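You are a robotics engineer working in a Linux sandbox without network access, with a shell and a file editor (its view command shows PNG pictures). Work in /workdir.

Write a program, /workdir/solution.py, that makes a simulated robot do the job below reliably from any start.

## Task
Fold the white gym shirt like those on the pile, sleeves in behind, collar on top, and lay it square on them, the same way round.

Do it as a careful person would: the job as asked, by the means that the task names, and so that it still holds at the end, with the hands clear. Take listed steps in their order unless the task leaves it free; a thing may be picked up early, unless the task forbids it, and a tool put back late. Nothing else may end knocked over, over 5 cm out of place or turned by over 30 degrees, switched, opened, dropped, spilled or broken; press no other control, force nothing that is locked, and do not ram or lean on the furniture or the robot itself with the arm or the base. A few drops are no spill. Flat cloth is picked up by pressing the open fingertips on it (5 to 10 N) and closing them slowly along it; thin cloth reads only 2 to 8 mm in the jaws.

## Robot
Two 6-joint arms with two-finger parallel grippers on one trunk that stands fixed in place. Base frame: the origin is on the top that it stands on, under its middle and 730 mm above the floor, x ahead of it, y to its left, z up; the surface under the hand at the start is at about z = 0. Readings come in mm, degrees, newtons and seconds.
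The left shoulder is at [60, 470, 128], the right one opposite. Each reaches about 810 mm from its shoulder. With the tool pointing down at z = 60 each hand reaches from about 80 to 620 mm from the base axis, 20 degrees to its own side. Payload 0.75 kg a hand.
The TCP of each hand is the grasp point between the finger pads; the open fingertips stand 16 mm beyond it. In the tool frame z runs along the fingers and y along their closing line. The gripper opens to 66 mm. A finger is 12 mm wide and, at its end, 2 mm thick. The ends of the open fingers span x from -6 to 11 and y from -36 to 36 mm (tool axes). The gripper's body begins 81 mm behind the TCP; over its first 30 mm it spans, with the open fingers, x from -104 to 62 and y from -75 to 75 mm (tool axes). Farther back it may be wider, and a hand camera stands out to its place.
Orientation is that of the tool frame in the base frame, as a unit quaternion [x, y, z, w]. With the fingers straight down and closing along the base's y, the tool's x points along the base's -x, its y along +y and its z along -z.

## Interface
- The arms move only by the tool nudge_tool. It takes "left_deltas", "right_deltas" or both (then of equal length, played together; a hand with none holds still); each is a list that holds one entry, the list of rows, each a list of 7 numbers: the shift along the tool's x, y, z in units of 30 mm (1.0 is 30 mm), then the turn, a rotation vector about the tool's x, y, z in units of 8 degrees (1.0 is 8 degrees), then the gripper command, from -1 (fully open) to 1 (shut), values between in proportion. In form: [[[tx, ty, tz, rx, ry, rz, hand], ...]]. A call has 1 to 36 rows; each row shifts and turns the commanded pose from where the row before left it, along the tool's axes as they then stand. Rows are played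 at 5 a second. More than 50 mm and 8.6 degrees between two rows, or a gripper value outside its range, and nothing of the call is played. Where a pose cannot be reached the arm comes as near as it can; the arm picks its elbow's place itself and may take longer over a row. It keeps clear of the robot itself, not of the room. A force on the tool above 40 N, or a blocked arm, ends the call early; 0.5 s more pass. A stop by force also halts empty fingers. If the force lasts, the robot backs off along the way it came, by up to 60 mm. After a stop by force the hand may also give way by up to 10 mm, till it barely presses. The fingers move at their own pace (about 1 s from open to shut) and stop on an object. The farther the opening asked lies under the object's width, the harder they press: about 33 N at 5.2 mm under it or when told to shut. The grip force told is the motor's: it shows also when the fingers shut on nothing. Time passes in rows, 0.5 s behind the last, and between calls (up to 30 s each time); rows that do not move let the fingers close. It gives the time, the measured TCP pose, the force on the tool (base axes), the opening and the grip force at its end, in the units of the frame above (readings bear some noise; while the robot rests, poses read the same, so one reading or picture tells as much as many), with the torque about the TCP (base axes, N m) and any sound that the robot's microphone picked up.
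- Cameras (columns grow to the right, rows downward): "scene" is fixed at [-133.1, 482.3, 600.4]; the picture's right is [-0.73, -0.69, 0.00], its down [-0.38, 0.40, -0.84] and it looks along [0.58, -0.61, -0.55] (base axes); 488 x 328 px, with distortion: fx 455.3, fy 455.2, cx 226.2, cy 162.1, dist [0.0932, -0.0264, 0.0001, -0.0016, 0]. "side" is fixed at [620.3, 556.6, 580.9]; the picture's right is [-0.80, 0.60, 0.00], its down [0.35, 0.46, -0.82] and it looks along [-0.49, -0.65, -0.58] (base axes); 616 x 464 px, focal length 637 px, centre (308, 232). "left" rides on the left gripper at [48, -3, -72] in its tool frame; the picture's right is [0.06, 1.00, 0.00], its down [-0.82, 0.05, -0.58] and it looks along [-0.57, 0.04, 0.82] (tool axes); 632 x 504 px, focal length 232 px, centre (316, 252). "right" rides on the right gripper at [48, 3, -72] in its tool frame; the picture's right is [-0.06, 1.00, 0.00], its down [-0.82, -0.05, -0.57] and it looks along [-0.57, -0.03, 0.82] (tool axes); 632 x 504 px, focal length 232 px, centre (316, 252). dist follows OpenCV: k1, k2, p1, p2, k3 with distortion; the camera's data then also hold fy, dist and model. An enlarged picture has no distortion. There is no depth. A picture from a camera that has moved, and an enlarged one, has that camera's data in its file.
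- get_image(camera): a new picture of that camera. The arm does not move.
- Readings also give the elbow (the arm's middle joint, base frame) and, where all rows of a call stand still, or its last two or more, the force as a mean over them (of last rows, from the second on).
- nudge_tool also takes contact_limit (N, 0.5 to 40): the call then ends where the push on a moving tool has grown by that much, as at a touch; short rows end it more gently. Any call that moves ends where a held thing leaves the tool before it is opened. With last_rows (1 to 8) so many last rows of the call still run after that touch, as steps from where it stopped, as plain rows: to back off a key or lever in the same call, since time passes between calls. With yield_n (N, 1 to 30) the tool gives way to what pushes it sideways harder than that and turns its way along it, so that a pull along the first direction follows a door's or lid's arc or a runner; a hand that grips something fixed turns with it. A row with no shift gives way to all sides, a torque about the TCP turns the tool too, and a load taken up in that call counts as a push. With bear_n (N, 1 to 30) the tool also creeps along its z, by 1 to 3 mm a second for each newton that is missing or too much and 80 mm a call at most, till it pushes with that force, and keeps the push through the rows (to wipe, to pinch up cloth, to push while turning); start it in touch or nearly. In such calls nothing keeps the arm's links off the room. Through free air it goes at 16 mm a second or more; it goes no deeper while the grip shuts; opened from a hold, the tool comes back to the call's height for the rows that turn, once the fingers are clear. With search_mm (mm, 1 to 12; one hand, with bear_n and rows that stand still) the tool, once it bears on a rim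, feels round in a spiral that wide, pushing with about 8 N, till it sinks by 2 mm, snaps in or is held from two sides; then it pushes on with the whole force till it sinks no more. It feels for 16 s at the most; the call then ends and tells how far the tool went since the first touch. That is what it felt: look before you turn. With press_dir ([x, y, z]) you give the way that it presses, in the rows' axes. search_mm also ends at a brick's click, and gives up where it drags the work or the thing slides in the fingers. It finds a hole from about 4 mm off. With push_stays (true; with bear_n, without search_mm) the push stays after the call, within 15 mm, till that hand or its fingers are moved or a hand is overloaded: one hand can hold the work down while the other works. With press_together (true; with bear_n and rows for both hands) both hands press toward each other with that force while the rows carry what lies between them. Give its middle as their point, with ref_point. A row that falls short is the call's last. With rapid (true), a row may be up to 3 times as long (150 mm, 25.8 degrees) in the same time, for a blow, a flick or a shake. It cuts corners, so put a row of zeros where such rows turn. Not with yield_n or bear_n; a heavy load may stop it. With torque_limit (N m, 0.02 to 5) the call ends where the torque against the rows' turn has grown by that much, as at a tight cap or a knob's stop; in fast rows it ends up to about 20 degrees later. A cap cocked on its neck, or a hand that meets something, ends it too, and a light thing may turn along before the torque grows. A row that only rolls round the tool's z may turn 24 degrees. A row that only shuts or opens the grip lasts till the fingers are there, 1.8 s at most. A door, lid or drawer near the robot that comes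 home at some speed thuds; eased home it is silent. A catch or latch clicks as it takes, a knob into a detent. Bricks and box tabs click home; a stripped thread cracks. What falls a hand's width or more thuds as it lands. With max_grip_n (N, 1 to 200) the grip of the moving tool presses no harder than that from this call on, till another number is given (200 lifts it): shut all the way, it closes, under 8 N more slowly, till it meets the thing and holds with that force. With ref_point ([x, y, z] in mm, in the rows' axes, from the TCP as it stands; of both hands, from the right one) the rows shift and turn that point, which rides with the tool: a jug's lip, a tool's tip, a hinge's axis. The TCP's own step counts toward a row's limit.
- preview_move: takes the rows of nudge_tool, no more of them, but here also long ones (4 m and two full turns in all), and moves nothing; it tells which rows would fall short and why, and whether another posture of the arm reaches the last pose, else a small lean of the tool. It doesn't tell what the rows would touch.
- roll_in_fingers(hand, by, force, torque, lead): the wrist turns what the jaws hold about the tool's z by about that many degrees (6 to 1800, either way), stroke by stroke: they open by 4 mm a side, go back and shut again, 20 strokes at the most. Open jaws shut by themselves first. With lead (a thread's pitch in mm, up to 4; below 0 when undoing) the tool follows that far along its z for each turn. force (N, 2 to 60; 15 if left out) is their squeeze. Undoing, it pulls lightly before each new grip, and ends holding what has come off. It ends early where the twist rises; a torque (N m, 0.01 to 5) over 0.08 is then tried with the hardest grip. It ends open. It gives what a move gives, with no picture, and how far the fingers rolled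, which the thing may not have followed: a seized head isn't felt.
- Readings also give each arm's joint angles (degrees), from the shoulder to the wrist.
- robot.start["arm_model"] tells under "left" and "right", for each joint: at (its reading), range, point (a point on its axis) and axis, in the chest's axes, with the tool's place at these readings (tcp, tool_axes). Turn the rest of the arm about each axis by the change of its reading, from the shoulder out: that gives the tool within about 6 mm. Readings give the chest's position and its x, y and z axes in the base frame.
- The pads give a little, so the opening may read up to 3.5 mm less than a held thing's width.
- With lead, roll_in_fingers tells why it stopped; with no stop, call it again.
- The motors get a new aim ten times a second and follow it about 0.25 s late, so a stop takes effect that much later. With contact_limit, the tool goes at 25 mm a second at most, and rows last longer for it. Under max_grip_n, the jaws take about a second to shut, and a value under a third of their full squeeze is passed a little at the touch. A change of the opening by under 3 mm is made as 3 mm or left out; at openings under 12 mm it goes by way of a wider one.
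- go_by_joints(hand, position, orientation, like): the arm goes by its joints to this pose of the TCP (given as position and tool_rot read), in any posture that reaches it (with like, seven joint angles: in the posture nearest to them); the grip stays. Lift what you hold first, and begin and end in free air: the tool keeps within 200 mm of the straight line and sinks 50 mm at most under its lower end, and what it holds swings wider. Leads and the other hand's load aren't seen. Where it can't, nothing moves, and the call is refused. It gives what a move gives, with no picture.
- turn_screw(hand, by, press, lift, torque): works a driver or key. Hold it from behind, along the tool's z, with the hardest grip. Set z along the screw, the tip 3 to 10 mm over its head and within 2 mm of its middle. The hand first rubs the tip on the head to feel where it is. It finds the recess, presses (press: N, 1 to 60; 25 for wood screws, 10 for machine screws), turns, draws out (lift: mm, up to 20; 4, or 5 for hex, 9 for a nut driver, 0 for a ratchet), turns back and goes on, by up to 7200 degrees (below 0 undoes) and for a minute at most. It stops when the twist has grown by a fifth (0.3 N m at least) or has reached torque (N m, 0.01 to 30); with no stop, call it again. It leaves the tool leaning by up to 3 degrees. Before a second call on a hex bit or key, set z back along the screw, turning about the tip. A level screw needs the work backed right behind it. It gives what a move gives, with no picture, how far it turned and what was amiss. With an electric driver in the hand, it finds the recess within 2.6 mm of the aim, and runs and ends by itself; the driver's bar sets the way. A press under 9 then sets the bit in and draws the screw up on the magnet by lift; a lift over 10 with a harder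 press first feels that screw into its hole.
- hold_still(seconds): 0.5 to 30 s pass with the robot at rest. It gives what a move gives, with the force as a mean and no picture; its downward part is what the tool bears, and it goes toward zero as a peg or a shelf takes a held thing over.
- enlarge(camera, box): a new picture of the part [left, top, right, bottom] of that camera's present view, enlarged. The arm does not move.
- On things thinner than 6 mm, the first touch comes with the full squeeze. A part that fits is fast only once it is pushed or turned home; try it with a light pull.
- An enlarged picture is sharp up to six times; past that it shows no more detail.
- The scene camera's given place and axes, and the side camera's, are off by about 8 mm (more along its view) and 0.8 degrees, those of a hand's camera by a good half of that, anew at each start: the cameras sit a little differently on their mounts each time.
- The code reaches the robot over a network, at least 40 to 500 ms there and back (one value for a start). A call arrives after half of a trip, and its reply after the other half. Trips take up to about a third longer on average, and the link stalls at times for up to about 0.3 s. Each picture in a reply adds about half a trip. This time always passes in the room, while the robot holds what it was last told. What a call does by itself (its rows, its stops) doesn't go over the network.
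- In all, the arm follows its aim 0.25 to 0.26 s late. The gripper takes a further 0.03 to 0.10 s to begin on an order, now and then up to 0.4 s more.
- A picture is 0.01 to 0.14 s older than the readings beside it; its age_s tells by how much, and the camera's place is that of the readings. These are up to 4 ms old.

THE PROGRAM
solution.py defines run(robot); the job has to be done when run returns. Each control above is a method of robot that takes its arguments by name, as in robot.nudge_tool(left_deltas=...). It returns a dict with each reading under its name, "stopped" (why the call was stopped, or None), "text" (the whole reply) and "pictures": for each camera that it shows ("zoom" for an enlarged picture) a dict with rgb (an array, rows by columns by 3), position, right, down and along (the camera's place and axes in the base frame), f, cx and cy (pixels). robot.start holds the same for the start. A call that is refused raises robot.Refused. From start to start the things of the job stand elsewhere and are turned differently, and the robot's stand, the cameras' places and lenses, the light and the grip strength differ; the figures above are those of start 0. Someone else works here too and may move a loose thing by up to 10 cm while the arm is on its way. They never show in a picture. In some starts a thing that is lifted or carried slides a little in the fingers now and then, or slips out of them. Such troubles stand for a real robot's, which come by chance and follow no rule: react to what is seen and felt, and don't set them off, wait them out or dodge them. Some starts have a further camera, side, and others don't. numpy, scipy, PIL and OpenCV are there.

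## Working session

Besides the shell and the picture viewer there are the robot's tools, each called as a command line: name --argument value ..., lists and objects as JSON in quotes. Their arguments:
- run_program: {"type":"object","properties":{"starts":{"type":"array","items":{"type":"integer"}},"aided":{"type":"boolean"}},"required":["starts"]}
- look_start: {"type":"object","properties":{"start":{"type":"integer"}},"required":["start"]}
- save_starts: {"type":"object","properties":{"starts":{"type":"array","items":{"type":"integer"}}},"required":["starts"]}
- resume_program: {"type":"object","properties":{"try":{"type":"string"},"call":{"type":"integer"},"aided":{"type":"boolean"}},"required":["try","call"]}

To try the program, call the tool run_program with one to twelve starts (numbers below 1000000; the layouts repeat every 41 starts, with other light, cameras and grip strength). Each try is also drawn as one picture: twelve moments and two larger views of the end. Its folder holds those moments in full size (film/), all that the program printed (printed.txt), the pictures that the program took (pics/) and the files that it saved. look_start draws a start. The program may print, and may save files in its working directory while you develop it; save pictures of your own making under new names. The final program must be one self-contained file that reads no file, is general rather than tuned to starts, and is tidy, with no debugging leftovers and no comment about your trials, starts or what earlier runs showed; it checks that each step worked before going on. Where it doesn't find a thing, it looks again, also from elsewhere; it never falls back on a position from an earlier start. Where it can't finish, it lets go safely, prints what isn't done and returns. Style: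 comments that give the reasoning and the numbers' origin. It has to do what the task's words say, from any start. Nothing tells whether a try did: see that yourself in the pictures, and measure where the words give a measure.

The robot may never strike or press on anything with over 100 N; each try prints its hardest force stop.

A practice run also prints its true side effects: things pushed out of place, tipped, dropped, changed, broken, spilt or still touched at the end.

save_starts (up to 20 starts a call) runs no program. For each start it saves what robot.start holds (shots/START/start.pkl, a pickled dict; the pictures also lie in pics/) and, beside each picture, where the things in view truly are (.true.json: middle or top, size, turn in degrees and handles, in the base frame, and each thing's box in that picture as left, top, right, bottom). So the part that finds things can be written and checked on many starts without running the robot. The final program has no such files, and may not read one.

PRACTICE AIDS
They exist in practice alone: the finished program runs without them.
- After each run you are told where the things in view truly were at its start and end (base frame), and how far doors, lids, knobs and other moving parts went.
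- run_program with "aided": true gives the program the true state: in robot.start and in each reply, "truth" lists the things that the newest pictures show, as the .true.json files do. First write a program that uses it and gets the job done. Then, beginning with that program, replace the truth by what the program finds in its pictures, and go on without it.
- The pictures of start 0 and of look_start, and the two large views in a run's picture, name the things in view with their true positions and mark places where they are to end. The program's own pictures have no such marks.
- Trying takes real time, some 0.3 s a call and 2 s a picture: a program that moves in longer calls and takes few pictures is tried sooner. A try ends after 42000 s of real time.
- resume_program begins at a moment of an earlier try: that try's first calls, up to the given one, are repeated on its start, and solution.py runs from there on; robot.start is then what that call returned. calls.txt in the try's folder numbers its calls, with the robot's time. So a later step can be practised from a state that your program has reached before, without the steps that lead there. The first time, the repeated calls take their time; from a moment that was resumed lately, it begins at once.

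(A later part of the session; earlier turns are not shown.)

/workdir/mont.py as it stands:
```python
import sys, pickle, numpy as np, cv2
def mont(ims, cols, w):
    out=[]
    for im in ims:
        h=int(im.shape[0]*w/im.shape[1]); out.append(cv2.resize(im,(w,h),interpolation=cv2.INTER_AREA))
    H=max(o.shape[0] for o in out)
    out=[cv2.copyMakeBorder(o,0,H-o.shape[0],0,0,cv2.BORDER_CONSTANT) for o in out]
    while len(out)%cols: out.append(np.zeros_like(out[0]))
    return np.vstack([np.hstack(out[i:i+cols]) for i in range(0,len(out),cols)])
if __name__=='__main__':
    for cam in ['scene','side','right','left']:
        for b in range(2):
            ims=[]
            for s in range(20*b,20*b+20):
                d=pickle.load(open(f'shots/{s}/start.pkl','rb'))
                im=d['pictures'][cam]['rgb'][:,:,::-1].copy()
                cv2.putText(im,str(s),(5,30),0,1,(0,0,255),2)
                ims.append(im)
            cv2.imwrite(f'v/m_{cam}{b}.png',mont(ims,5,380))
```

```bash
cd /workdir && cat p2_vision.py p3_plan.py
```

```text
# ---------------------------------------------------------------- pictures

# The plan view covers all that the arms can reach: x0, y0, cell size, cells along x and y.
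PLAN_X, PLAN_Y, CELL, PLAN_SHAPE = -60.0, -720.0, 4.0, (225, 360)
PLAN_POINTS = np.stack(np.meshgrid(PLAN_X + CELL * np.arange(PLAN_SHAPE[0]),
                                   PLAN_Y + CELL * np.arange(PLAN_SHAPE[1]), indexing="ij"), -1)
CLOTH_Z = 2.0       # half the thickness of a shirt lying flat


def cell_of(points):
    index = np.round((np.asarray(points)[..., :2] - (PLAN_X, PLAN_Y)) / CELL).astype(int)
    return np.clip(index[..., 0], 0, PLAN_SHAPE[0] - 1), np.clip(index[..., 1], 0, PLAN_SHAPE[1] - 1)


def plan_mask(polygon):
    mask = np.zeros(PLAN_SHAPE, np.uint8)
    corners = (polygon - (PLAN_X, PLAN_Y))[:, ::-1] / CELL
    return cv2.fillPoly(mask, [np.round(corners * 16).astype(np.int32)], 1, shift=4) > 0


class View:
    """A hand camera's picture, sorted into white cloth, brown table top and the rest."""

    def __init__(self, picture, arm):
        self.arm = arm
        self.f, self.centre = picture["f"], np.array([picture["cx"], picture["cy"]])
        axes = np.c_[picture["right"], picture["down"], picture["along"]] @ arm.mount[1].T
        axes = Rotation.from_matrix(axes).as_matrix()
        self.angles = arm.angles(picture["position"] - axes @ arm.mount[0], axes)
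        self._sort(picture["rgb"].astype(np.float32))

    def camera(self, errors=None):
        errors = self.arm.errors if errors is None else errors
        return self.arm.camera(self.arm.links(self.angles + errors[:6])[2], errors)

    def pixels(self, points):
        """Columns and rows of base frame points; far off the picture for those behind it."""
        position, axes = self.camera()
        local = (points - position) @ axes
        return np.where(local[..., 2:] > 1, self.f * local[..., :2] / np.maximum(local[..., 2:], 1)
                        + self.centre - 0.5, -1e4).astype(np.float32)

    def sample(self, image, points):
        where = self.pixels(points)
        return cv2.remap(image.astype(np.float32), where[..., 0], where[..., 1], cv2.INTER_LINEAR)

    def plan(self, image, z):
        """An image of this view as it falls on the level z."""
        return self.sample(image, np.dstack([PLAN_POINTS, np.full(PLAN_SHAPE, z)]))

    def shows(self, points, z):
        """Which points on the level z are in the picture, not hidden and near enough to be sharp."""
        points = np.c_[points, np.full(len(points), z)]
        near = np.linalg.norm(points - self.camera()[0], axis=1) < 2.5 * self.f
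        return near & (self.sample(self.clear, points[None])[0] > 0.9)

    def _sort(self, rgb):
        # Exposure and colour cast differ, so all is judged against the cloth's own white: the
        # brightest part of what lies well within the arms' reach, which leaves out walls and floor.
        smooth = cv2.GaussianBlur(rgb, (0, 0), 1.0) + 3.0
        reach = at_height((0, 0), 0) + np.dstack([PLAN_POINTS[35:165:2, 65:295:2], np.zeros((65, 115))])
        seen = self.sample(smooth, reach).reshape(-1, 3)
        seen = seen[seen[:, 0] > 0]
        if len(seen) < 50:
            seen = smooth.reshape(-1, 3)
        least = seen.min(1)
        white = np.median(seen[least >= 0.8 * np.percentile(least, 99)], axis=0)
        self.light = smooth[..., 2] / white[2]
        warmth = smooth[..., 0] / white[0] / self.light
        # Against that white the wood has 1.5 to 2 times as much red as blue, the black robot and
        # shaded cloth about as much; the robot stays under a third of the brightness.
        self.cloth = (self.light > 0.45) & (warmth > 0.8) & (warmth < 1.2)
        self.table = ndimage.binary_opening((warmth > 1.27) & (self.light < 0.5)
                                            & (smooth[..., 0] > 0.13 * white[0]), np.ones((3, 3)))
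        self.clear = ndimage.binary_erosion(ndimage.binary_closing(self.cloth | self.table, iterations=3),
                                            iterations=7)
        # Glare turns the wood grey or white but never blue or green: that is some other thing.
        green = smooth[..., 1] / white[1] / (self.light * (1 + warmth) / 2)
        self.thing = ndimage.binary_opening(((warmth < 0.75) | (np.abs(green - 1) > 0.3))
                                            & (smooth / white > 0.2).any(2), np.ones((3, 3)))
        self._trace(cv2.GaussianBlur(rgb[..., 2], (0, 0), 0.7))

    def _trace(self, blue):
        """Finds, to a part of a pixel, the edges where cloth ends on bare table."""
        mask = self.cloth.astype(np.uint8)
        outlines = cv2.findContours(mask, cv2.RETR_EXTERNAL, cv2.CHAIN_APPROX_NONE)[0]
        points = np.vstack([np.zeros((0, 2), int)] + [c[::3, 0] for c in outlines if len(c) > 40])
        slope = np.gradient(cv2.GaussianBlur(mask.astype(np.float32), (0, 0), 2.0))
        out = -np.c_[slope[1][points[:, 1], points[:, 0]], slope[0][points[:, 1], points[:, 0]]]
        out /= np.linalg.norm(out, axis=1, keepdims=True) + 1e-9

        def across(image, offsets):
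            where = points[:, None] + offsets[None, :, None] * out[:, None]
            return ndimage.map_coordinates(image, [where[..., 1], where[..., 0]], order=1)

        offsets = np.arange(-3.0, 4.1, 0.5)
        profile = across(blue, offsets)
        low, high = profile[:, -3:].mean(1, keepdims=True), profile[:, :3].mean(1, keepdims=True)
        edge = offsets[0] - 0.25 + 0.5 * np.clip((profile - low) / np.maximum(high - low, 1), 0, 1).sum(1)
        good = (across(self.table.astype(np.float32), np.array([4.0, 6.0])).min(1) > 0.5) & (high > 1.5 * low)[:, 0]
        pixels = (points + edge[:, None] * out)[good] + 0.5
        self.rays = np.c_[(pixels - self.centre) / self.f, np.ones(len(pixels))]
        self.outward = np.c_[out[good] / self.f, np.zeros(len(pixels))]

    def edge_points(self, z, errors=None, rays=None):
        """The edges as they fall on the level z, and the mm that a pixel spans there."""
        position, axes = self.camera(errors)
        way = (self.rays if rays is None else rays) @ axes.T
        depth = (z - position[2]) / np.minimum(way[:, 2], -0.05)
        return position[:2] + way[:, :2] * depth[:, None], depth * np.linalg.norm(way, axis=1) / self.f


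def votes(views, z):
    """Per cell of the plan, how many views show cloth and how many bare table on the level z."""
    return (sum(view.plan(view.cloth, z) for view in views), sum(view.plan(view.table, z) for view in views))


def search(views, polygon, z, turns, near=None, radius=0.0, without=None):
    """The pose at which an outline best covers cloth with bare table round it, and that share."""
    cloth, table = votes(views, z)
    evidence = ((cloth - table) / np.maximum(cloth + table, 1)).astype(np.float32)
    if without is not None:
        evidence[without] = 0
    evidence = cv2.resize(evidence, None, fx=0.5, fy=0.5, interpolation=cv2.INTER_AREA)
    middle = (polygon.min(0) + polygon.max(0)) / 2
    half = int(np.linalg.norm(polygon - middle, axis=1).max() / (2 * CELL)) + 5
    padded = cv2.copyMakeBorder(evidence, half, half, half, half, cv2.BORDER_CONSTANT)
    where = PLAN_POINTS[:2 * evidence.shape[0]:2, :2 * evidence.shape[1]:2] + CELL / 2
    best = (-np.inf, None)
    for turn in turns:
        inside = np.zeros((2 * half + 1,) * 2, np.uint8)
        corners = place((0, 0, turn), polygon - middle)[:, ::-1] / (2 * CELL) + half
        cv2.fillPoly(inside, [np.round(corners).astype(np.int32)], 1)
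        pattern = 2.0 * inside - cv2.dilate(inside, np.ones((9, 9), np.uint8))
        score = cv2.matchTemplate(padded, pattern.astype(np.float32), cv2.TM_CCORR) / np.abs(pattern).sum()
        if near is not None:
            score[np.linalg.norm(where - near, axis=2) > radius] = -np.inf
        peak = np.unravel_index(score.argmax(), score.shape)
        if score[peak] > best[0]:
            best = (float(score[peak]), np.array([*place((*where[peak], turn), -middle), turn]))
    return best[1], best[0]


def fit_outline(views, outline, guess, spread, z, gates, bulge=0.0, about=None, calibrate=False):
    """Least squares of the edges in the views against outline(values), a polygon on the level z.

    The values are held to their guess by spread; bulge is the radius of the edges' rounding. With
    about, only the edges near that point count. With calibrate, the errors of the arms are found
    too. Returns the values and the share of the outline in view that edges bear out."""
    arms = list(dict.fromkeys(view.arm for view in views)) if calibrate else []
    size = len(guess)
    x = np.concatenate([guess] + [arm.errors for arm in arms]).astype(float)
    centre = np.r_[guess, np.zeros(12 * len(arms))]
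    spread = np.concatenate([spread] + [ARM_SPREAD] * len(arms))

    def errors(x, view):
        return x[size + 12 * arms.index(view.arm):][:12] if arms else None

    def counted(points):
        return True if about is None else np.linalg.norm(points - about, axis=1) < 100

    def sides(x):
        corners = outline(x[:size])
        run = np.roll(corners, -1, axis=0) - corners
        length = np.maximum(np.linalg.norm(run, axis=1), 1e-6)
        area = np.sum(corners[:, 0] * run[:, 1] - corners[:, 1] * run[:, 0])
        return corners, run, length, np.sign(area) * run[:, ::-1] * (1, -1) / length[:, None]

    for gate in gates:
        corners, run, length, normal = sides(x)
        matched = []
        for view in views:
            points, scale = view.edge_points(z, errors(x, view))
            out = view.edge_points(z, errors(x, view), view.rays + view.outward)[0] - points
            off = points[:, None] - corners
            off -= np.clip((off * run).sum(2) / length ** 2, 0, 1)[..., None] * run
            # An edge only matches a side that faces the same way.
            distance = np.linalg.norm(off, axis=2) + 1e3 * ((out @ normal.T <= 0) | (length < 1))
            keep = (distance.min(1) < 2 * gate) & (scale < 6) & counted(points)
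            side = distance.argmin(1)[keep]
            # A slanting line of sight grazes a rounded edge and meets its middle level farther out.
            position = view.camera(errors(x, view))[0]
            slant = ((points[keep] - position[:2]) * normal[side]).sum(1) / (position[2] - z)
            matched.append((view, view.rays[keep], side, scale[keep], bulge * (np.hypot(1, slant) - 1)))
        side, scale, graze = (np.concatenate([m[k] for m in matched]) for k in (2, 3, 4))

        def edges(x):
            return np.vstack([view.edge_points(z, errors(x, view), rays)[0] for view, rays, *_ in matched])

        def misfit(x, points):
            corners, _, _, normal = sides(x)
            return ((points - corners[side]) * normal[side]).sum(1) - graze

        points = edges(x)
        miss = misfit(x, points)
        slope = np.column_stack([(misfit(x + d, points if k < size else edges(x + d)) - miss) / 0.01
                                 for k, d in enumerate(0.01 * np.eye(len(x)))])
        # Neighbouring edge points share their errors, so each counts as good to 2 px and 2 mm only.
        weight = np.clip(1 - (miss / (2 * gate)) ** 2, 0, 1) ** 2 / (4 * scale ** 2 + 4)
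        x = x - np.linalg.solve(slope.T @ (weight[:, None] * slope) + np.diag(spread ** -2.0),
                                slope.T @ (weight * miss) + (x - centre) / spread ** 2)
    for k, arm in enumerate(arms):
        arm.errors = x[size + 12 * k:][:12]
    points = edges(x)
    rim = along_outline(outline(x[:size]), 10.0)
    shown = (sum(view.shows(rim, z) for view in views) > 0) & counted(rim)
    if not len(points) or shown.sum() < 5:
        return x[:size], 0.0
    return x[:size], float(np.mean(np.linalg.norm(rim[shown, None] - points, axis=2).min(1) < 1.5 * gates[-1]))


# How far the joints' zeros (degrees) and the camera's mount (mm, degrees) may be off: the wrist
# carries the 2 to 6 degrees that the robot's description gives, the large joints its few mm.
ARM_SPREAD = np.array([0.9, 0.5, 0.5, 2.2, 1.6, 1.9, 4.0, 4.0, 4.0, 0.4, 0.4, 0.4])

# The left half of a child's T-shirt, as a first guess that the pictures correct.
HEM, ARMPIT, CUFF_LOW, CUFF_HIGH, SHOULDER, NECK, COLLAR_TIP, NAPE_SIDE, NAPE = range(9)
T_SHIRT = np.array([(0, 166), (262, 166), (247, 204), (341, 263), (400, 162),
                    (438, 68), (451, 53), (438, 29), (435, 0)], float)


def mirrored(half):
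    return np.vstack([half, half[-2::-1] * (1, -1)])


def survey_shirt(views):
    """Finds the open shirt's pose and outline, and the errors of both arms along with them."""
    pose, cover = search(views, mirrored(T_SHIRT), CLOTH_Z, np.arange(-180, 180, 8))
    if cover < 0.3:
        return None
    # First the shirt keeps its shape while the cameras come into line; then its corners go free,
    # but for the hem's u and the nape's v, which define its frame.
    pose, _ = fit_outline(views, lambda p: place(p, mirrored(T_SHIRT)), pose, np.array([200.0, 200, 60]),
                          CLOTH_Z, (45, 35, 25, 15, 8), calibrate=True)
    spread = np.full(T_SHIRT.size, 6.0)
    spread[[0, -1]] = 1e-3
    values, borne = fit_outline(views, lambda p: place(p[:3], mirrored(p[3:].reshape(-1, 2))),
                                np.r_[pose, T_SHIRT.ravel()], np.r_[200, 200, 60, spread],
                                CLOTH_Z, (8, 5, 4, 3), calibrate=True)
    return (values[:3], values[3:].reshape(-1, 2)) if borne > 0.6 else None



def folded_outline(half, sides=(None, None), end=(0.0, 0.0)):
    """What is left of the shirt's outline after folding.

    sides holds, for its left and right, None or the fold's distances from the middle at hem and
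    shoulder; end holds the u at which each side begins."""
    parts = []
    for side, first in zip(sides, end):
        if side is None:
            parts.append(half)
            continue
        last = np.interp(side[1], half[[NECK, SHOULDER], 1], half[[NECK, SHOULDER], 0])
        parts.append(np.vstack([(first, np.interp(first, (0, last), side)), (last, side[1]), half[NECK:]]))
    return np.vstack([parts[0], parts[1][-2::-1] * (1, -1)])


def pile_outline(half, length, width):
    """A shirt folded to this size, about its middle."""
    top = half[COLLAR_TIP, 0]
    return folded_outline(half, [(width / 2,) * 2] * 2, (top - length,) * 2) - (top - length / 2, 0)


PILE_TOP = 42.0         # two folded shirts of eight to twelve layers each
PILE_RIM = 34.0         # the rounded rim of the upper one, which makes the pile's outline


def find_pile(views, half, near, radius, size=None, without=None):
    """The pose (middle, turn toward the collar) and the size of the pile's top shirt, or None."""
    # Unless it is known, a shirt folded in half and to a little over half its width is looked for.
    guess = (half[COLLAR_TIP, 0] / 2, 1.1 * half[HEM, 1]) if size is None else size
    pose, cover = search(views, pile_outline(half, *guess), PILE_RIM, np.arange(0, 180, 6), near, radius, without)
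    if cover < 0.3:
        return None
    # The neck's ribbing and opening make the collar's end the darker one.
    patch = np.stack(np.meshgrid(np.linspace(0.25, 0.37, 6) * guess[0], np.linspace(-30, 30, 12)), -1)
    darker = 0.0
    for view in views:
        ends = [np.dstack([place(pose, way * patch), np.full(patch.shape[:2], PILE_TOP)]) for way in (1, -1)]
        if min(view.sample(view.cloth, end).mean() for end in ends) > 0.7:
            darker += view.sample(view.light, ends[1]).mean() - view.sample(view.light, ends[0]).mean()
    pose[2] = wrap(pose[2] + (0 if darker > 0 else 180))
    give = 10.0 if size is None else 0.1
    values, borne = fit_outline(views, lambda p: place(p, pile_outline(half, *p[3:])), np.r_[pose, guess],
                                np.array([50, 50, 20, give, give]), PILE_RIM, (16, 10, 6, 5))
    return (values[:3], values[3:]) if borne > 0.4 else None


class Table:
    """Where the table's top is free, and how high all else has to be passed."""

    # The post at the origin and the two arms' feet, with their radii as the pictures show them.
    POST, FOOT = 55.0, 110.0
    THING = 80.0        # pictures from above give no heights: other things count as high as a basket
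    TALL = 600.0        # the post, and what lies past the table's edges, which may be a wall

    def __init__(self, views, shoulders):
        wood = votes(views, 0.0)[1] > 0.5
        labels, count = ndimage.label(ndimage.binary_opening(wood, np.ones((5, 5))))
        largest = labels == 1 + np.argmax(np.bincount(labels.ravel(), minlength=count + 2)[1:])
        corners = np.vstack([PLAN_POINTS[largest]] + [(PLAN_X, s[1]) for s in shoulders])
        self.top = plan_mask(cv2.convexHull(corners.astype(np.float32))[:, 0])
        self.fixed = np.where(self.top, 0.0, self.TALL)
        self.fixed[ndimage.binary_opening((sum(view.plan(view.thing, 0.0) for view in views) > 0.5) & ~wood,
                                          np.ones((3, 3)))] = self.THING
        self.fixed[np.linalg.norm(PLAN_POINTS, axis=2) < self.POST] = self.TALL
        for shoulder in shoulders:
            self.fixed[np.linalg.norm(PLAN_POINTS - shoulder[:2], axis=2) < self.FOOT] = self.THING
        self.set_pile(None)

    def set_pile(self, polygon):
        self.height = self.fixed if polygon is None else np.where(plan_mask(polygon), PILE_TOP, self.fixed)
        free = self.height == 0
        self.distance = CELL * (ndimage.distance_transform_edt(free) - ndimage.distance_transform_edt(~free))
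        self.height = ndimage.maximum_filter(self.height, 7)

    def room(self, points):
        """Distance to the nearest obstacle; below 0 inside one."""
        return self.distance[cell_of(points)]

    def headroom(self, tip, axes):
        """How far the gripper's body stays over the table and what stands on it."""
        body = tip + BODY @ axes.T
        return (body[:, 2] - self.height[cell_of(body)]).min()


# ---------------------------------------------------------------- planning

MARGIN = 25.0           # cloth is kept this far from other things where there is room
FRONT = 85.0            # and this far ahead of the post and the arms' feet
UPRIGHT_REACH = 555.0   # up to this far from its shoulder a hand works upright with the elbow well bent
ABOVE = 65.0            # from this far over a pinch the hand's camera checks the cloth


def backed(step, distance):
    """The step with the hand drawn back along its fingers."""
    return step[0] - distance * step[1][:, 2], step[1], step[2]


def beyond(value, limit, scale):
    """A cost that is 0 up to the limit and 1 a scale further on."""
    return (np.maximum(value - limit, 0) / scale) ** 2


def plan_spot(table, polygon, turn, needs):
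    """The pose near this turn at which a garment lies clear of all else and handy for the arms.

    Each need (point of the garment, point of the base frame, least, most) bounds a distance."""
    origins = PLAN_POINTS[40:190:2, 120:260:2].reshape(-1, 2)
    rim = along_outline(polygon, 25.0)
    best = (np.inf, None)
    for extra in np.arange(-30, 31, 5):
        turned = (0, 0, turn + extra)
        room = table.room(origins[:, None] + place(turned, rim)).min(1)
        cost = (extra / 10) ** 2 + beyond(-room, -MARGIN, 15) + beyond(-room, -MARGIN / 2, 3)
        cost += beyond(-(origins[:, 0] + place(turned, rim)[:, 0].min()), -FRONT, 10)
        for point, centre, least, most in needs:
            distance = np.linalg.norm(origins + place(turned, point) - centre[:2], axis=1)
            cost = cost + beyond(distance, most, 30) + beyond(-distance, -least, 20)
        best = min(best, (cost.min(), (*origins[cost.argmin()], turn + extra)))
    return np.array(best[1])


def plan_path(table, polygon, start, goal):
    """Poses from start to goal, a row apart, on a curve that takes the garment round obstacles."""
    middle = (polygon.min(0) + polygon.max(0)) / 2
    rim = along_outline(polygon, 25.0) - middle
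    a, b, turn = place(start, middle), place(goal, middle), wrap(goal[2] - start[2])
    bulges = np.stack(np.meshgrid(*[np.arange(-120, 121, 20.0)] * 2), -1).reshape(-1, 2)

    def poses(shares, bulge, delay):
        return (a + (b - a) * shares[:, None] + 4 * (shares * (1 - shares))[:, None] * bulge[..., None, :],
                start[2] + turn * (shares - delay * shares * (1 - shares)))

    options = []
    for delay in (0.0, -0.8, 0.8):
        middles, turns = poses(np.linspace(0, 1, 21), bulges, delay)
        rims = np.array([place((0, 0, t), rim) for t in turns])
        cost = beyond(-table.room(middles[:, :, None] + rims).min(2), -MARGIN, 8).mean(1)
        cost += (np.linalg.norm(bulges, axis=1) / 150) ** 2 + 0.1 * abs(delay)
        options.append((cost.min(), cost.argmin(), delay))
    _, index, delay = min(options)
    # At 4 degrees and 18 mm a row the cloth is dragged at about 0.1 m/s, too slowly to billow.
    rows = int(np.clip(max(abs(turn) / 4, (np.linalg.norm(b - a) + np.linalg.norm(bulges[index])) / 18), 4, 30))
    middles, turns = poses(np.linspace(0, 1, rows + 1), bulges[index], delay)
    return [np.array([*place((*m, t), -middle), t]) for m, t in zip(middles, turns)]


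def plan_contact(arm, path, best, spots):
    """The spot, as near as may be to the best one, by which a hand can drag a garment along a path."""
    ways = np.array([place(pose, spots) for pose in path])
    distance = np.linalg.norm(ways - arm.shoulder[:2], axis=2)
    post = np.linalg.norm(np.linspace(arm.shoulder[:2], ways, 15), axis=3).min((0, 1))
    return spots[np.argmin(beyond(distance.max(0), UPRIGHT_REACH, 60) + beyond(-distance.min(0), -240, 20)
                           + beyond(-post, -150, 5) + (((spots - best) / (30, 80)) ** 2).sum(1))]


def drag_track(arm, path, spot, creep, z, opening):
    """Steps that keep the fingertips on a spot of the garment and turn with it.

    Beyond its upright reach the hand leans outward; each degree gains it 3.4 mm."""
    points = np.array([place(pose, spot + creep * share) for pose, share in zip(path, np.linspace(0, 1, len(path)))])
    out = points - arm.shoulder[:2]
    azimuths = np.array([bearing(o) for o in out])
    turns = np.array([pose[2] for pose in path])
    lacking = np.maximum(np.linalg.norm(out, axis=1) - UPRIGHT_REACH, 0)
    yaws = turns + np.average(azimuths - turns, weights=lacking + 5)
    leans = np.minimum(lacking / 3.4 / np.maximum(np.cos(np.radians(yaws - azimuths)), 0.5), 45)
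    return [(at_height(p, z), tool(yaw, lean), opening) for p, yaw, lean in zip(points, yaws, leans)]


def hand_gap(a, b):
    """The gap between the bodies of the two grippers, along the line from one to the other."""
    way = (b[0] - a[0]) / np.linalg.norm(b[0] - a[0])
    return (b[0] @ way + (BODY @ b[1].T @ way).min()) - (a[0] @ way + (BODY @ a[1].T @ way).max())


def strain(arm, table, steps):
    """A cost for coming near the joints' limits or near obstacles on these steps."""
    return (beyond(-min(arm.slack(*step[:2]) for step in steps), -6, 2)
            + beyond(-min(table.headroom(*step[:2]) for step in steps), -20, 5)
            + beyond(-min(np.linalg.norm(arm.spine(step)[:, :2], axis=1).min() for step in steps), -150, 15))


def plan_hands(arms, table, outward, roll, track, jaws):
    """For each hand the steps of a fold whose pinch closes about along the bearing outward.

    track(hand, axes, roll) gives the steps for a way of holding the hand; the way is chosen that
    is nearest to upright, square and fully rolled while all steps are in reach and clear."""
    options = {hand: [] for hand in arms}
    for hand, arm in arms.items():
        for side, skew, lean, share in product((90, -90), (0, -15, 15, -30, 30), (0, 10, 20, 28, 35), (1, 0.5, 0)):
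            yaw = outward + side + skew
            steps = track(hand, tool(yaw, lean), share * roll, np.linspace(0, 1, 5))
            away = abs(wrap(yaw - bearing(steps[0][0] - arm.shoulder)))
            if away < 140:
                pinch = (steps[0][0] + at_height(heading(outward) * jaws / 2, 0), *steps[0][1:])
                steps = [backed(pinch, ABOVE), pinch, *steps, backed(steps[-1], 45)]
                cost = strain(arm, table, steps) + (skew / 20) ** 2 + (lean / 25) ** 2 + 4 * (1 - share)
                options[hand].append((cost + beyond(away, 90, 60), (tool(yaw, lean), share * roll), steps))
        options[hand] = sorted(options[hand], key=lambda option: option[0])[:20]
    left, right = min(product(options["left"], options["right"]), key=lambda pair: (
        pair[0][0] + pair[1][0] + beyond(-min(map(hand_gap, pair[0][2], pair[1][2])), -30, 8)))
    return {"left": left[1], "right": right[1]}


def fold_track(grip, landing, axes, outward, rise, roll, shares, apart=(0.0, 0.0)):
    """Steps that turn a pinched edge over like a page, from grip to landing.

    The arc is a half circle scaled by rise, slackened on the way up, where a taut flap would
    drag the rest along. The fingers roll to point back at the fold, so the pinched bit lies flat."""
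    steps = []
    for share in shares:
        angle = np.pi * share
        radius = 1 - P['slack'] * max(np.sin(2 * angle), 0) - P['slack2'] * max(-np.sin(2 * angle), 0)
        tip = grip + (landing - grip) * (1 - radius * np.cos(angle)) / 2 + at_height(apart, 0) * min(3 * share, 1)
        tip[2] += rise * np.linalg.norm(landing - grip) / 2 * radius * np.sin(angle)
        steps.append((tip, tipped(axes, outward, roll * share), 0.0))
    return steps


def view_step(arm, centre, swing=0.0, height=250.0):
    """Where a hand looks at a point of the table from its own side, over its fingers.

    The camera sees freely from 12 degrees behind the fingers' line to 34 ahead of it."""
    out = np.asarray(centre[:2]) - arm.shoulder[:2]
    yaw = bearing(out) + swing
    back = np.clip(np.linalg.norm(out) - 230, 60, 190)
    while True:
        tip = at_height(centre - back * heading(yaw), height)
        lean = np.clip(np.degrees(np.arctan2(back + 60, height + 80)) - 20, 0, 35)
        if arm.slack(tip, tool(yaw, lean)) > 3 or back > 400:
            return tip, tool(yaw, lean), OPEN
        back += 15
```

```bash
cd /workdir && cat rv.py sv.py hz.py rs.sh dev.py; ls runs | tail -30; ls runs/014_start4 runs/014_start4/film
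```

```text
# rv.py run starts 'sel' cols [z]  -> rectified top views (shirt/pile frame), v/show.png ; sel as in sv.py, suffix @z, p = pile frame
import sys,pickle
exec(''.join(open(f).read() for f in ('p1_core.py','p2_vision.py')))
from mont import mont
run=sys.argv[1]; ims=[]
for s in sys.argv[2].split('+'):
    st,err,pics=pickle.load(open(f'runs/{run}_start{s}/views.pkl','rb'))
    arms={h:Arm(h,st) for h in HANDS}
    for h in HANDS: arms[h].errors=err[h]
    for q in sys.argv[3].split(','):
        q,z=q.split('@') if '@' in q else (q,'20'); onpile=z.endswith('p'); big=z.endswith('b'); z=float(z.rstrip('pb'))
        if q[0] in 'lr':
            L=[p for p in pics if p[1]=={'l':'left','r':'right'}[q[0]]]; got=[L[int(q[1:])]] if -len(L)<=int(q[1:])<len(L) else []
        else: got=[p for p in pics if p[0]==int(q)]
        if not got: ims.append(np.zeros((340,340,3),np.uint8))
        for n,cam,p,J,T in got:
            rgb=cv2.imdecode(p['rgb'],1); v=View(dict(p,rgb=rgb),arms[cam]); half=J['half']
            if onpile: fr=J['pile']
            elif 'package' in J: fr=J['pose']
            else:
                o=folded_outline(half,J['sides'],J['end']); fr=np.r_[place(J['pose'],(o.min(0)+o.max(0))/2),J['pose'][2]]
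            k=1.8 if big else 1.0
            g=np.stack(np.meshgrid(np.arange(170,-170,-1.)*k,np.arange(170,-170,-1.)*k,indexing='ij'),-1)
            im=v.sample(rgb,np.dstack([place(fr,g),np.full(g.shape[:2],z)]))
            im=np.clip(im*235/np.percentile(im,97),0,255).astype(np.uint8)[...,::-1].copy()
            a,b=int(114.5/k),int(94.5/k)
            if not big: cv2.rectangle(im,(170-b,170-a),(170+b,170+a),(0,200,0),1)
            for t in T:
                for c in t['own_corners']+[t['neck']]:
                    u=unplace(fr,c[:2])/k; cv2.circle(im,(int(170-u[1]),int(170-u[0])),2,(0,0,255),-1)
            cv2.putText(im,f'{s}:{n}{cam[0]}',(3,14),0,0.5,(0,255,255),1); ims.append(im)
cv2.imwrite('v/show.png',mont(ims,int(sys.argv[4]),int(sys.argv[5]) if len(sys.argv)>5 else 340))
# sv.py run start 'n1,n2,..' cols width [crop]   -> v/show.png by call number; start may be a list a+b
import sys,pickle,cv2,numpy as np
from mont import mont
run=sys.argv[1]; ims=[]
for s in sys.argv[2].split('+'):
    st,err,pics=pickle.load(open(f'runs/{run}_start{s}/views.pkl','rb'))
    sel=sys.argv[3].split(',')
    for q in sel:
        if q[0] in 'lrsc' and not q[0].isdigit():
            cam={'l':'left','r':'right','s':'side','c':'scene'}[q[0]]; L=[p for p in pics if p[1]==cam]
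            got=eval('L[%s]'%q[1:]) if ':' in q else [L[int(q[1:])]] if -len(L)<=int(q[1:])<len(L) else []
        else: got=[p for p in pics if p[0]==int(q)]
        for n,cam,p,_,_ in got:
            im=cv2.imdecode(p['rgb'],1)[...,::-1].copy()
            if len(sys.argv)>6 and cam in('left','right'): x0,y0,x1,y1=map(int,sys.argv[6].split(',')); im=im[y0:y1,x0:x1].copy()
            cv2.putText(im,f'{s}:{n}{cam[0]}',(3,18),0,0.6,(0,0,255),2); ims.append(im)
cv2.imwrite('v/show.png',mont(ims,int(sys.argv[4]),int(sys.argv[5])))
import sys,pickle,numpy as np
for s in sys.argv[2].split('+'):
    st,err,pics=pickle.load(open(f'runs/{sys.argv[1]}_start{s}/views.pkl','rb'))
    print(s,' '.join('%d:%d'%(p[0],p[4][0]['top_z']) for p in pics if p[4] and p[1]=='right' and p[0]>20))
#!/bin/sh
# rs.sh RUN starts... : summary of logs
r=$1; shift
for s in "$@"; do echo "== $s"; grep -E "PINCH|stopped|short|reach|measure|END|Trace|Error|Not done" runs/${r}_start$s/log.txt | sed -e 's/measure.*->//' -e "s/nudge_tool.*wall=[0-9]*//" -e "s/; the commanded.*//" -e "s/'//g" -e 's/  */ /g' | cut -c1-130 | tr '\n' '|'; echo; done

# ---------------------------------------------------------------- DEV ONLY
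import pickle, time, contextlib, traceback
np.set_printoptions(precision=1, suppress=True, linewidth=200)
class Spy:
    def __init__(s, robot):
        s._r = robot; s.start = robot.start; s.Refused = robot.Refused; s.n = 0; s.pics = []; s.t = 0; s.w0 = time.time(); s.truth = robot.start.get('truth')
    def __getattr__(s, name):
        if name == 'job': raise AttributeError
        def call(**kw):
            w = time.time(); r = getattr(s._r, name)(**kw); s.n += 1
            if r.get('truth'): s.truth = r['truth']
            if name in ('get_image', 'enlarge'):
                p = next(iter(r['pictures'].values())); j = getattr(s, 'job', None)
                s.pics.append((s.n, kw['camera'], dict(p, rgb=cv2.imencode('.png', p['rgb'])[1]), {k: np.copy(getattr(j, k)) if k != 'sides' else list(j.sides) for k in ('pose', 'sides', 'end', 'pile', 'size', 'half', 'package') if getattr(j, k, None) is not None}, [t for t in s.truth or [] if 'neck' in t]))
                t = s.pics[-1][-1]
                print('  #%d pic %s' % (s.n, kw['camera']), *([np.array(t[0]['own_corners']).round().astype(int).tolist(), t[0]['neck'], t[0].get('top_z')] if t and kw['camera'] == 'right' else [])); return r
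            hs = [h for h in HANDS if h + '_deltas' in kw]
            print('  #%d %s rows=%d %s t=%.1f (+%.1f) wall=%.0f' % (s.n, name, len(kw[hs[0] + '_deltas'][0]) if hs else 0,
                  {k: v for k, v in kw.items() if 'deltas' not in k}, r.get('t', 0), r.get('t', 0) - s.t, time.time() - s.w0),
                  *[l for l in r['text'].split('\n') if l.split(':')[0] not in r or l.startswith('stopped')])
            s.t = r.get('t', s.t); s.last = r
            return r
        return call
_call0 = Rig._call
def _call(self, told, options):
    ok = _call0(self, told, options); r = self.robot.last
    for h in told:
        a = self.arms[h]
        print('      %s tip %s err %s rot %s F %s w %.1f' % (h[0], a.pose[0], a.reading[0] - told[h][-1][0], turn_vector(a.reading[1] @ told[h][-1][1].T), np.array(r[h + '_ft_force']), a.width))
    return ok
Rig._call = _call
_run = run
def run(robot):
    with open('log.txt', 'w', buffering=1) as f, contextlib.redirect_stdout(f):
        spy = Spy(robot)
        try: _run(spy)
        except Exception: traceback.print_exc(file=f)
        pickle.dump((robot.start, {h: a.errors for h, a in spy.job.arms.items()}, spy.pics), open('views.pkl', 'wb'))
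        print('END t=%.0f wall=%.0f' % (spy.t, time.time() - spy.w0))
012_start16
012_start33
012_start4
012_start5
012_start7
012_start9
013_start0
013_start12
013_start13
013_start14
013_start15
013_start16
013_start2
013_start33
013_start4
013_start5
013_start7
013_start8
014_start0
014_start1
014_start14
014_start15
014_start2
014_start24
014_start29
014_start30
014_start33
014_start4
014_start6
014_start9
runs/014_start4:
calls.txt
film
film.png
log.txt
pics
printed.txt
solution.py
views.pkl

runs/014_start4/film:
00_0s.png
01_18s.png
02_35s.png
03_56s.png
04_69s.png
05_93s.png
06_102s.png
07_119s.png
08_132s.png
09_150s.png
10_157s.png
11_169s.png
```

```bash
cd /workdir && python3 hz.py 014 0+2+15+24+29+30+4+14+33+1+9+6; for s in 0 4; do grep -E "pic|PINCH|slide|END" runs/014_start$s/log.txt | cut -c1-60 | tr '\n' '|'; echo; done; ./rs.sh 014 0 2 15 24 29 30 4 14 33 1 9 6 | cut -c1-1500
```

```text
0 25:7 28:7 32:7 38:26 41:26 45:26 51:28 58:28 60:28 64:28 73:40 82:40 84:40 87:40 89:39 99:82
2 25:12 28:12 32:11 38:28 41:28 45:28 51:37 58:37 60:37 64:37 73:61 82:61 84:61 87:55 89:53 99:97
15 25:7 28:7 32:7 38:23 41:23 45:23 51:26 58:26 60:26 64:25 73:43 82:43 84:43 90:43 92:42 102:88 108:105
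24 25:7 28:7 32:7 38:20 41:20 45:20 51:23 58:23 60:23 64:23 73:38 90:32 97:32 99:32 102:32 104:33 114:92
29 25:9 28:9 32:9 38:25 41:25 45:25 51:25 58:25 60:25 64:25 73:38 82:38 84:38 88:38 90:38 100:80 106:76
30 25:9 28:9 32:9 38:32 41:32 45:32 51:32 58:31 60:31 64:31 73:48 83:38 90:38 92:38 96:36 98:35 108:87
4 25:7 28:7 32:7 38:24 41:24 45:24 51:24 58:22 60:22 64:21 73:40 75:40 79:37 88:39 97:38 99:38 102:38 104:39 114:78 120:79
14 25:9 28:9 32:9 38:26 41:26 45:26 51:26 58:23 60:23 64:22 73:37 75:37 79:33 88:47 97:46 99:46 102:46 104:46 114:91
33 25:7 28:7 32:7 38:24 41:24 45:24 51:23 58:20 60:20 64:22 73:32 75:32 79:31 88:54 105:35 112:35 114:35 117:35 119:36 129:83
1 25:14 28:14 32:14 38:24 41:24 45:24 51:26 58:26 60:26 64:26 73:39 75:39 79:38 88:44 97:45 99:45 102:45 104:45 114:82
9 25:8 28:8 32:8 38:20 41:20 45:20 51:26 58:26 60:26 64:26 73:38 75:38 79:38 88:40 97:39 99:39 102:40 104:41 114:92 120:103
6 25:8 28:8 32:7 38:27 41:27 45:27 51:25 58:24 60:24 64:24 73:41 75:41 79:39 88:37 97:37 99:37 104:38 106:41 116:82
  #2 pic left|  #3 pic right [[137, -47, 2], [133, 286, 2], [478, 376, 3],|  #5 pic left|  #6 pic right [[137, -47, 2], [133, 286, 2], [478, 376, 3],|  #8 pic left|  #9 pic right [[137, -47, 2], [133, 286, 2], [478, 376, 3],|  #11 pic left|  #12 pic right [[137, -47, 2], [133, 286, 2], [478, 376, 3]|  #14 pic left|  #15 pic right [[137, -47, 2], [133, 286, 2], [478, 376, 3]|  #17 pic left|  #18 pic right [[137, -47, 2], [133, 286, 2], [478, 376, 3]|slide [135.2 118.7   1. ] -> [ 340. -112.   90.] {'left': ar|  #24 pic left|  #25 pic right [[494, -113, 2], [165, -99, 2], [88, 245, 3]|  #27 pic left|  #28 pic right [[494, -113, 2], [165, -99, 2], [88, 245, 3]|  #31 pic left|  #32 pic right [[494, -113, 2], [165, -99, 2], [88, 245, 3]|PINCH 0 42 {'left': 3.2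, 'right': 2.9}|  #37 pic left|  #38 pic right [[375, -111, 11], [169, -101, 2], [96, 247, |  #40 pic left|  #41 pic right [[375, -111, 11], [169, -101, 2], [96, 247, |  #44 pic left|  #45 pic right [[375, -111, 11], [169, -100, 3], [96, 246, |PINCH 0 42 {'left': 4.1, 'right': 3.5}|  #50 pic left|  #51 pic right [[379, -115, 11], [286, -108, 16], [394, 222|slide [ 332.7 -123.6   88.8] -> [580.  -8. 180.] {'left': ar|  #57 pic left|  #58 pic right [[563, 19, 11], [550, -71, 16], [227, 52, 18|  #60 pic right [[563, 19, 11], [550, -71, 16], [227, 52, 18|  #61 pic left|  #64 pic right [[563, 19, 11], [550, -71, 15], [228, 52, 17|  #65 pic left|PINCH 0 40 {'right': 2.3, 'left': 4.1}|  #68 pic scene|  #69 pic side|  #72 pic left|  #73 pic right [[559, 22, 11], [548, -65, 12], [530, -29, 5|  #74 pic scene|  #75 pic side|slide [482.4 -13.4  -1.6] -> [ 582.3 -350.2   -2.1] 22|  #82 pic right [[662, -299, 10], [653, -387, 12], [634, -35|  #84 pic right [[662, -299, 10], [653, -387, 12], [634, -35|  #87 pic right [[662, -299, 10], [653, -387, 12], [634, -35|PINCH 0 30 {'right': 2.9}|  #89 pic right [[662, -299, 10], [654, -387, 12], [634, -35|  #91 pic scene|  #92 pic left|  #95 pic scene|  #97 pic scene|  #98 pic left|  #99 pic right [[418, -306, 33], [404, -391, 45], [384, -35|END t=134 wall=3774|
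  #2 pic left|  #3 pic right [[171, -25, 2], [219, 304, 2], [574, 339, 3],|  #5 pic left|  #6 pic right [[171, -25, 2], [219, 304, 2], [574, 339, 3],|  #8 pic left|  #9 pic right [[171, -25, 2], [219, 304, 2], [574, 339, 3],|  #11 pic left|  #12 pic right [[171, -25, 2], [219, 304, 2], [574, 339, 3]|  #14 pic left|  #15 pic right [[171, -25, 2], [219, 304, 2], [574, 339, 3]|  #17 pic left|  #18 pic right [[171, -25, 2], [219, 304, 2], [574, 339, 3]|slide [198.6 140.6  -8.5] -> [ 340. -112.   90.] {'left': ar|  #24 pic left|  #25 pic right [[501, -112, 2], [169, -111, 2], [85, 236, 2|  #27 pic left|  #28 pic right [[501, -112, 2], [169, -111, 2], [85, 236, 2|  #31 pic left|  #32 pic right [[501, -111, 2], [169, -111, 2], [85, 236, 2|PINCH 0 42 {'left': 2.5, 'right': 3.0}|  #37 pic left|  #38 pic right [[376, -115, 18], [166, -109, 2], [89, 239, |  #40 pic left|  #41 pic right [[376, -115, 18], [166, -109, 2], [89, 239, |  #44 pic left|  #45 pic right [[376, -115, 18], [166, -109, 2], [89, 239, |PINCH 0 42 {'left': 4.0, 'right': 4.3}|  #50 pic left|  #51 pic right [[381, -117, 18], [302, -114, 19], [385, 224|slide [ 333.6 -120.9   89.6] -> [580.   0. 180.] {'left': ar|  #57 pic left|  #58 pic right [[574, 38, 18], [566, -44, 17], [235, 61, 16|  #60 pic right [[574, 38, 18], [566, -44, 17], [235, 61, 16|  #61 pic left|  #64 pic right [[576, 35, 18], [567, -32, 18], [236, 61, 16|  #65 pic left|PINCH 0 44 {'right': 4.5, 'left': 5.0}|  #68 pic scene|  #69 pic side|  #72 pic left|  #73 pic right [[158, 63, 7], [158, -23, 7], [242, 63, 13],|  #75 pic right [[158, 63, 7], [158, -23, 7], [242, 63, 13],|  #76 pic left|  #79 pic right [[158, 60, 7], [158, -23, 7], [241, 62, 13],|  #80 pic left|PINCH 0 56 {'right': 6.8, 'left': 4.6}|  #83 pic scene|  #84 pic side|  #87 pic left|  #88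 pic right [[613, 27, 13], [594, -46, 12], [521, 39, 10|  #89 pic scene|  #90 pic side|slide [509.1  -5.2  -6.9] -> [ 528.7 -317.5   -7.2] 19|  #97 pic right [[638, -277, 13], [619, -350, 12], [546, -26|  #99 pic right [[638, -277, 13], [619, -350, 12], [546, -26|  #102 pic right [[637, -277, 13], [619, -350, 12], [546, -2|PINCH 0 30 {'right': 3.1}|  #104 pic right [[638, -277, 13], [619, -350, 12], [546, -2|  #106 pic scene|  #107 pic left|  #110 pic scene|  #112 pic scene|  #113 pic left|  #114 pic right [[391, -255, 55], [375, -327, 55], [297, -2|  #118 pic scene|  #119 pic left|  #120 pic right [[400, -229, 47], [365, -339, 54], [306, -2|END t=168 wall=4559|
== 0
 [ 332.2 -110.9 88.3 0. 0. 0. 0. 0. 0. ] borne 1.00|PINCH 0 42 {left: 3.2, right: 2.9}| [ 335. -113.7 87.4 0. 7.7 0. 0. 95.9 97.3] borne 0.99|PINCH 0 42 {left: 4.1, right: 3.5}| [ 332.7 -123.6 88.8 9.3 8.5 90.5 86.2 98.4 96.6] borne 1.00| [576.5 -23.4 176.7 13.4 10.9 92.3 85.3 100.3 93.8] borne 0.94|PINCH 0 40 {right: 2.3, left: 4.1}| [482.4 -13.4 -1.6 219.4 193.9] borne 0.96| [ 585.4 -338.6 -1. 217. 190.8] borne 0.92|PINCH 0 30 {right: 2.9}|END t=134 wall=3774|
== 2
 [ 338.7 -112.6 89.1 0. 0. 0. 0. 0. 0. ] borne 0.98|PINCH 0 42 {left: 2.5, right: 4.0}| [ 341.8 -113.3 88.3 0. 5.5 0. 0. 80.4 106.4] borne 0.91|PINCH 0 42 {left: 2.2, right: 3.8}| [ 339.4 -123.2 89.2 8.4 5.6 101.1 93.7 89.8 102.2] borne 1.00| [582.2 -17.6 177.9 9.1 6.3 102.6 92.2 96.4 94.3] borne 0.99|PINCH 0 40 {right: 4.0, left: 2.5}| #67 stopped in row 3 (left hand): the held thing left the tool| [497. -21.7 7. 250.1 205. ] borne 0.50| [505. -23.2 25.4 253.1 199.5] borne 0.93| [ 498. -269.5 -9.3 249.5 199.1] borne 0.83|PINCH 0 36 {right: 7.8}|END t=165 wall=4329|
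== 15
 [ 335.7 -116. 88.8 0. 0. 0. 0. 0. 0. ] borne 1.00|PINCH 0 42 {left: 2.6, right: 2.9}| [ 338.4 -121.8 88. 0. 7.5 0. 0. 102.2 97.5] borne 1.00|PINCH 0 42 {left: 2.6, right: 4.5}| [ 341.2 -129.1 89.6 4.4 7.9 89.7 90.9 103.8 96.1] borne 1.00| [580. -16.9 176.4 4.2 9.4 92.8 89.9 103.3 93.1] borne 0.99|PINCH 0 40 {right: 1.6, left: 2.2}| [480.2 -6.5 -4.6 218.6 197.4] borne 0.98| [ 580.4 -215.9 15.5 214.4 197. ] borne 0.89|PINCH 0 36 {right: 3.5}|END t=157 wall=4224|
== 24
 [ 331.9 -110.7 88.1 0. 0. 0. 0. 0. 0. ] borne 0.99|PINCH 0 42 {left: 3.3, right: 3.0}| [ 335.5 -111.9 87.4 0. 3.2 0. 0. 100.7 93.4] borne 0.97|PINCH 0 42 {left: 3.3, right: 3.6}| [ 330.6 -122.2 87.8 7.8 8.5 83.4 86.8 104.1 93.8] borne 1.00| [578.2 -14.8 176.6 9.8 10.1 85.2 85.5 104.3 92.7] borne 0.93|PINCH 0 40 {right: 4.2, left: 3.3}| [482.8 -2.7 -1. 217.2 191.6] borne 0.96| [484.2 35.6 -1.3 220.9 194.2] borne 0.99| [484.3 -82.3 -11. 220.9 194.8] borne 0.99|PINCH 0 44 {right: 6.3}|END t=168 wall=4522|
== 29
 [ 334.3 -114.2 88.7 0. 0. 0. 0. 0. 0. ] borne 1.00|PINCH 0 42 {left: 4.0, right: 3.2}| [ 338.1 -116.5 87.5 0. 8.5 0. 0. 102.9 101.3] borne 0.99|PINCH 0 42 {left: 4.0, right: 4.0}| [ 332.3 -126.8 88.5 6.4 11. 88.2 88.4 106.8 100. ] borne 1.00| [575.7 -31.9 175.9 10.5 11.4 89.5 87.2 107.8 96.2] borne 0.96|PINCH 0 40 {right: 4.0, left: 2.8}| [485. -17.5 -4.2 226.4 198.4] borne 0.96| [ 306.7 -181.1 22.3 225.8 197.2] borne 0.96|PINCH 0 44 {right: 5.6}|END t=164 wall=4254|
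== 30
 [ 339.4 -112.9 89.1 0. 0. 0. 0. 0. 0. ] borne 0.69|PINCH 0 42 {left: 3.0, right: 3.0}| [ 342.2 -114.3 88.5 0. 7.5 0. 0. 91.2 91.7] borne 0.91|PINCH 0 42 {left: 3.7, right: 4.4}| [ 334.7 -126.9 89.8 13.1 10.1 82.5 88.2 98.6 96.1] borne 1.00| [572.4 -12.7 176.7 13.8 13. 83.5 90.2 100.9 94. ] borne 0.92|PINCH 0 40 {right: 1.9, left: 4.1}| [468.3 1.6 -6.8 209.4 195. ] borne 0.97| [469.2 3.4 -5.3 208.5 196.6] borne 0.99| [ 426. -227.1 -21.5 212.2 197.8] borne 0.97|PINCH 0 38 {right: 3.3}|END t=160 wall=4360|
== 4
 [ 337.9 -112.2 89.6 0. 0. 0. 0. 0. 0. ] borne 1.00|PINCH 0 42 {left: 2.5, right: 3.0}| [ 333.5 -115.5 87.9 0. 6. 0. 0. 98.2 96.7] borne 1.00|PINCH 0 42 {left: 4.0, right: 4.3}| [ 333.6 -120.9 89.6 4.2 6.8 91. 89.5 100.2 96.3] borne 0.99| [582.7 -10.7 176.7 7.1 6.9 93.6 88.8 101.6 92.6] borne 0.97|PINCH 0 44 {right: 4.5, left: 5.0}| [588.1 -13.1 176. 219.3 222.6 94.1 92.1 101.9 94.3] borne 0.99|PINCH 0 56 {right: 6.8, left: 4.6}| [509.1 -5.2 -6.9 215.5 195.3] borne 0.95| [ 532.6 -310. -7.9 214.1 192.5] borne 0.95|PINCH 0 30 {right: 3.1}|END t=168 wall=4559|
== 14
 [ 342.5 -104.2 89. 0. 0. 0. 0. 0. 0. ] borne 0.66|PINCH 0 42 {left: 2.5, right: 4.7}| [ 346.2 -102.1 89.7 0. 2.8 0. 0. 95.7 97.1] borne 0.89|PINCH 0 42 {left: 4.0, right: 3.7}| [ 341.2 -116.4 90.4 8.7 5.4 84.6 87.2 103.1 99.7] borne 1.00| [585.3 -10.3 178.9 14.4 8.2 88.1 84.9 106.4 100.5] borne 0.91|PINCH 0 44 {right: 4.7, left: 1.9}| [588.1 -17.3 177.8 220.8 220.3 88.5 85.4 107.8 101.5] borne 1.00|PINCH 0 56 {right: 6.5, left: 4.3}| [529. -3.9 -4.9 232.9 193.5] borne 0.60| [ 514.4 -126.2 19.4 204.6 188.8] borne 0.99|PINCH 0 32 {right: 4.0}|END t=149 wall=4391|
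== 33
 [ 328.9 -110.9 88.5 0. 0. 0. 0. 0. 0. ] borne 1.00|PINCH 0 42 {left: 3.6, right: 4.6}| [ 335. -112.4 87.9 0. 4.2 0. 0. 88.7 92.9] borne 0.99|PINCH 0 42 {left: 3.3, right: 4.0}| [ 336.7 -119.4 89.7 4.1 5.6 96.1 90.7 91.1 91.6] borne 0.99| [573.6 -17.2 176.2 7.5 6.8 97.4 89.2 92.8 89.5] borne 0.98|PINCH 0 44 {right: 5.0, left: 4.0}| [578.9 -27.8 173.8 217.5 223.9 97.7 91.4 94.2 91.4] borne 1.00|PINCH 0 62 {right: 6.3, left: 5.9}| [494.7 -18.4 -13.2 217.1 189.2] borne 0.99| [492.2 -32.3 -16.2 216.5 191.5] borne 0.99| [ 538.5 -246.3 8.8 213.4 187.5] borne 0.99|PINCH 0 28 {right: 2.0}|END t=206 wall=5106|
== 1
 [ 338.4 -114.1 87.9 0. 0. 0. 0. 0. 0. ] borne 0.81|PINCH 0 42 {left: 1.9, right: 3.1}| [ 339.2 -114.2 87.1 0. -1.4 0. 0. 91.1 98.3] borne 0.97|PINCH 0 42 {left: 3.3, right: 4.3}| [ 332.8 -121.6 88.1 5.4 2.2 91.1 86.6 95.9 99.1] borne 1.00| [577.7 -17. 177. 9. 5.1 98.7 85. 104.7 95.4] borne 0.95|PINCH 0 44 {right: 4.6, left: 2.5}| [581.3 -27.3 175. 226.4 222.5 97.2 89. 103.2 98.8] borne 1.00|PINCH 0 48 {right: 4.3, left: 5.2}| [509.3 -19.7 -11.1 221. 193.4] borne 0.94| [ 351.4 -177.5 9.9 220.7 197.7] borne 0.86|PINCH 0 44 {right: 7.5}|END t=167 wall=4538|
== 9
 [ 334.6 -110.2 88.8 0. 0. 0. 0. 0. 0. ] borne 1.00|PINCH 0 42 {left: 2.6, right: 4.6}| [ 335.9 -112.3 87.9 0. 3.9 0. 0. 94.8 99.2] borne 1.00|PINCH 0 42 {left: 3.9, right: 3.8}| [ 333.8 -120.5 89.1 5.8 6. 90.7 83.1 98.4 98.6] borne 1.00| [577.1 -24.2 176.1 9. 4.7 92.1 83.9 99.6 95.8] borne 0.98|PINCH 0 44 {right: 3.9, left: 4.6}| [580.2 -26.3 174.8 219.1 230. 89.5 88.8 97.4 96.1] borne 1.00|PINCH 0 56 {right: 6.7, left: 4.3}| [500.6 -15.9 -7.8 220.7 187. ] borne 0.95| [402. -73.3 -8.4 221.3 188.1] borne 0.94|PINCH 0 48 {right: 4.4}|END t=183 wall=4863|
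== 6
 [ 334.6 -111.6 88.3 0. 0. 0. 0. 0. 0. ] borne 1.00|PINCH 0 42 {left: 3.1, right: 5.1}| [ 335.7 -111.7 87.4 0. 2.9 0. 0. 96.5 97. ] borne 1.00|PINCH 0 42 {left: 3.1, right: 3.9}| [ 336.3 -117.3 89.4 3.6 3.1 95.3 91.8 99.6 95.2] borne 1.00| [578.4 -13.2 176.4 6.8 4.5 96.8 91.4 98.6 93.3] borne 0.97|PINCH 0 44 {right: 4.3, left: 4.3}| [581.6 -20.6 174.7 224.5 218. 100. 95. 101. 94. ] borne 1.00|PINCH 0 56 {right: 5.1, left: 7.0}| [505.6 -13.7 -5.8 224.9 199.8] borne 0.96| [ 354.4 -173.1 9.7 224. 199.5] borne 0.94|PINCH 0 44 {right: 7.4}|END t=164 wall=4467|
```

```bash
cd /workdir && python3 rv.py 014 0+2+15+24+29+30+4+14+33+1+9+6 'r-1@62p' 4 400
```

```text
(no output)
```

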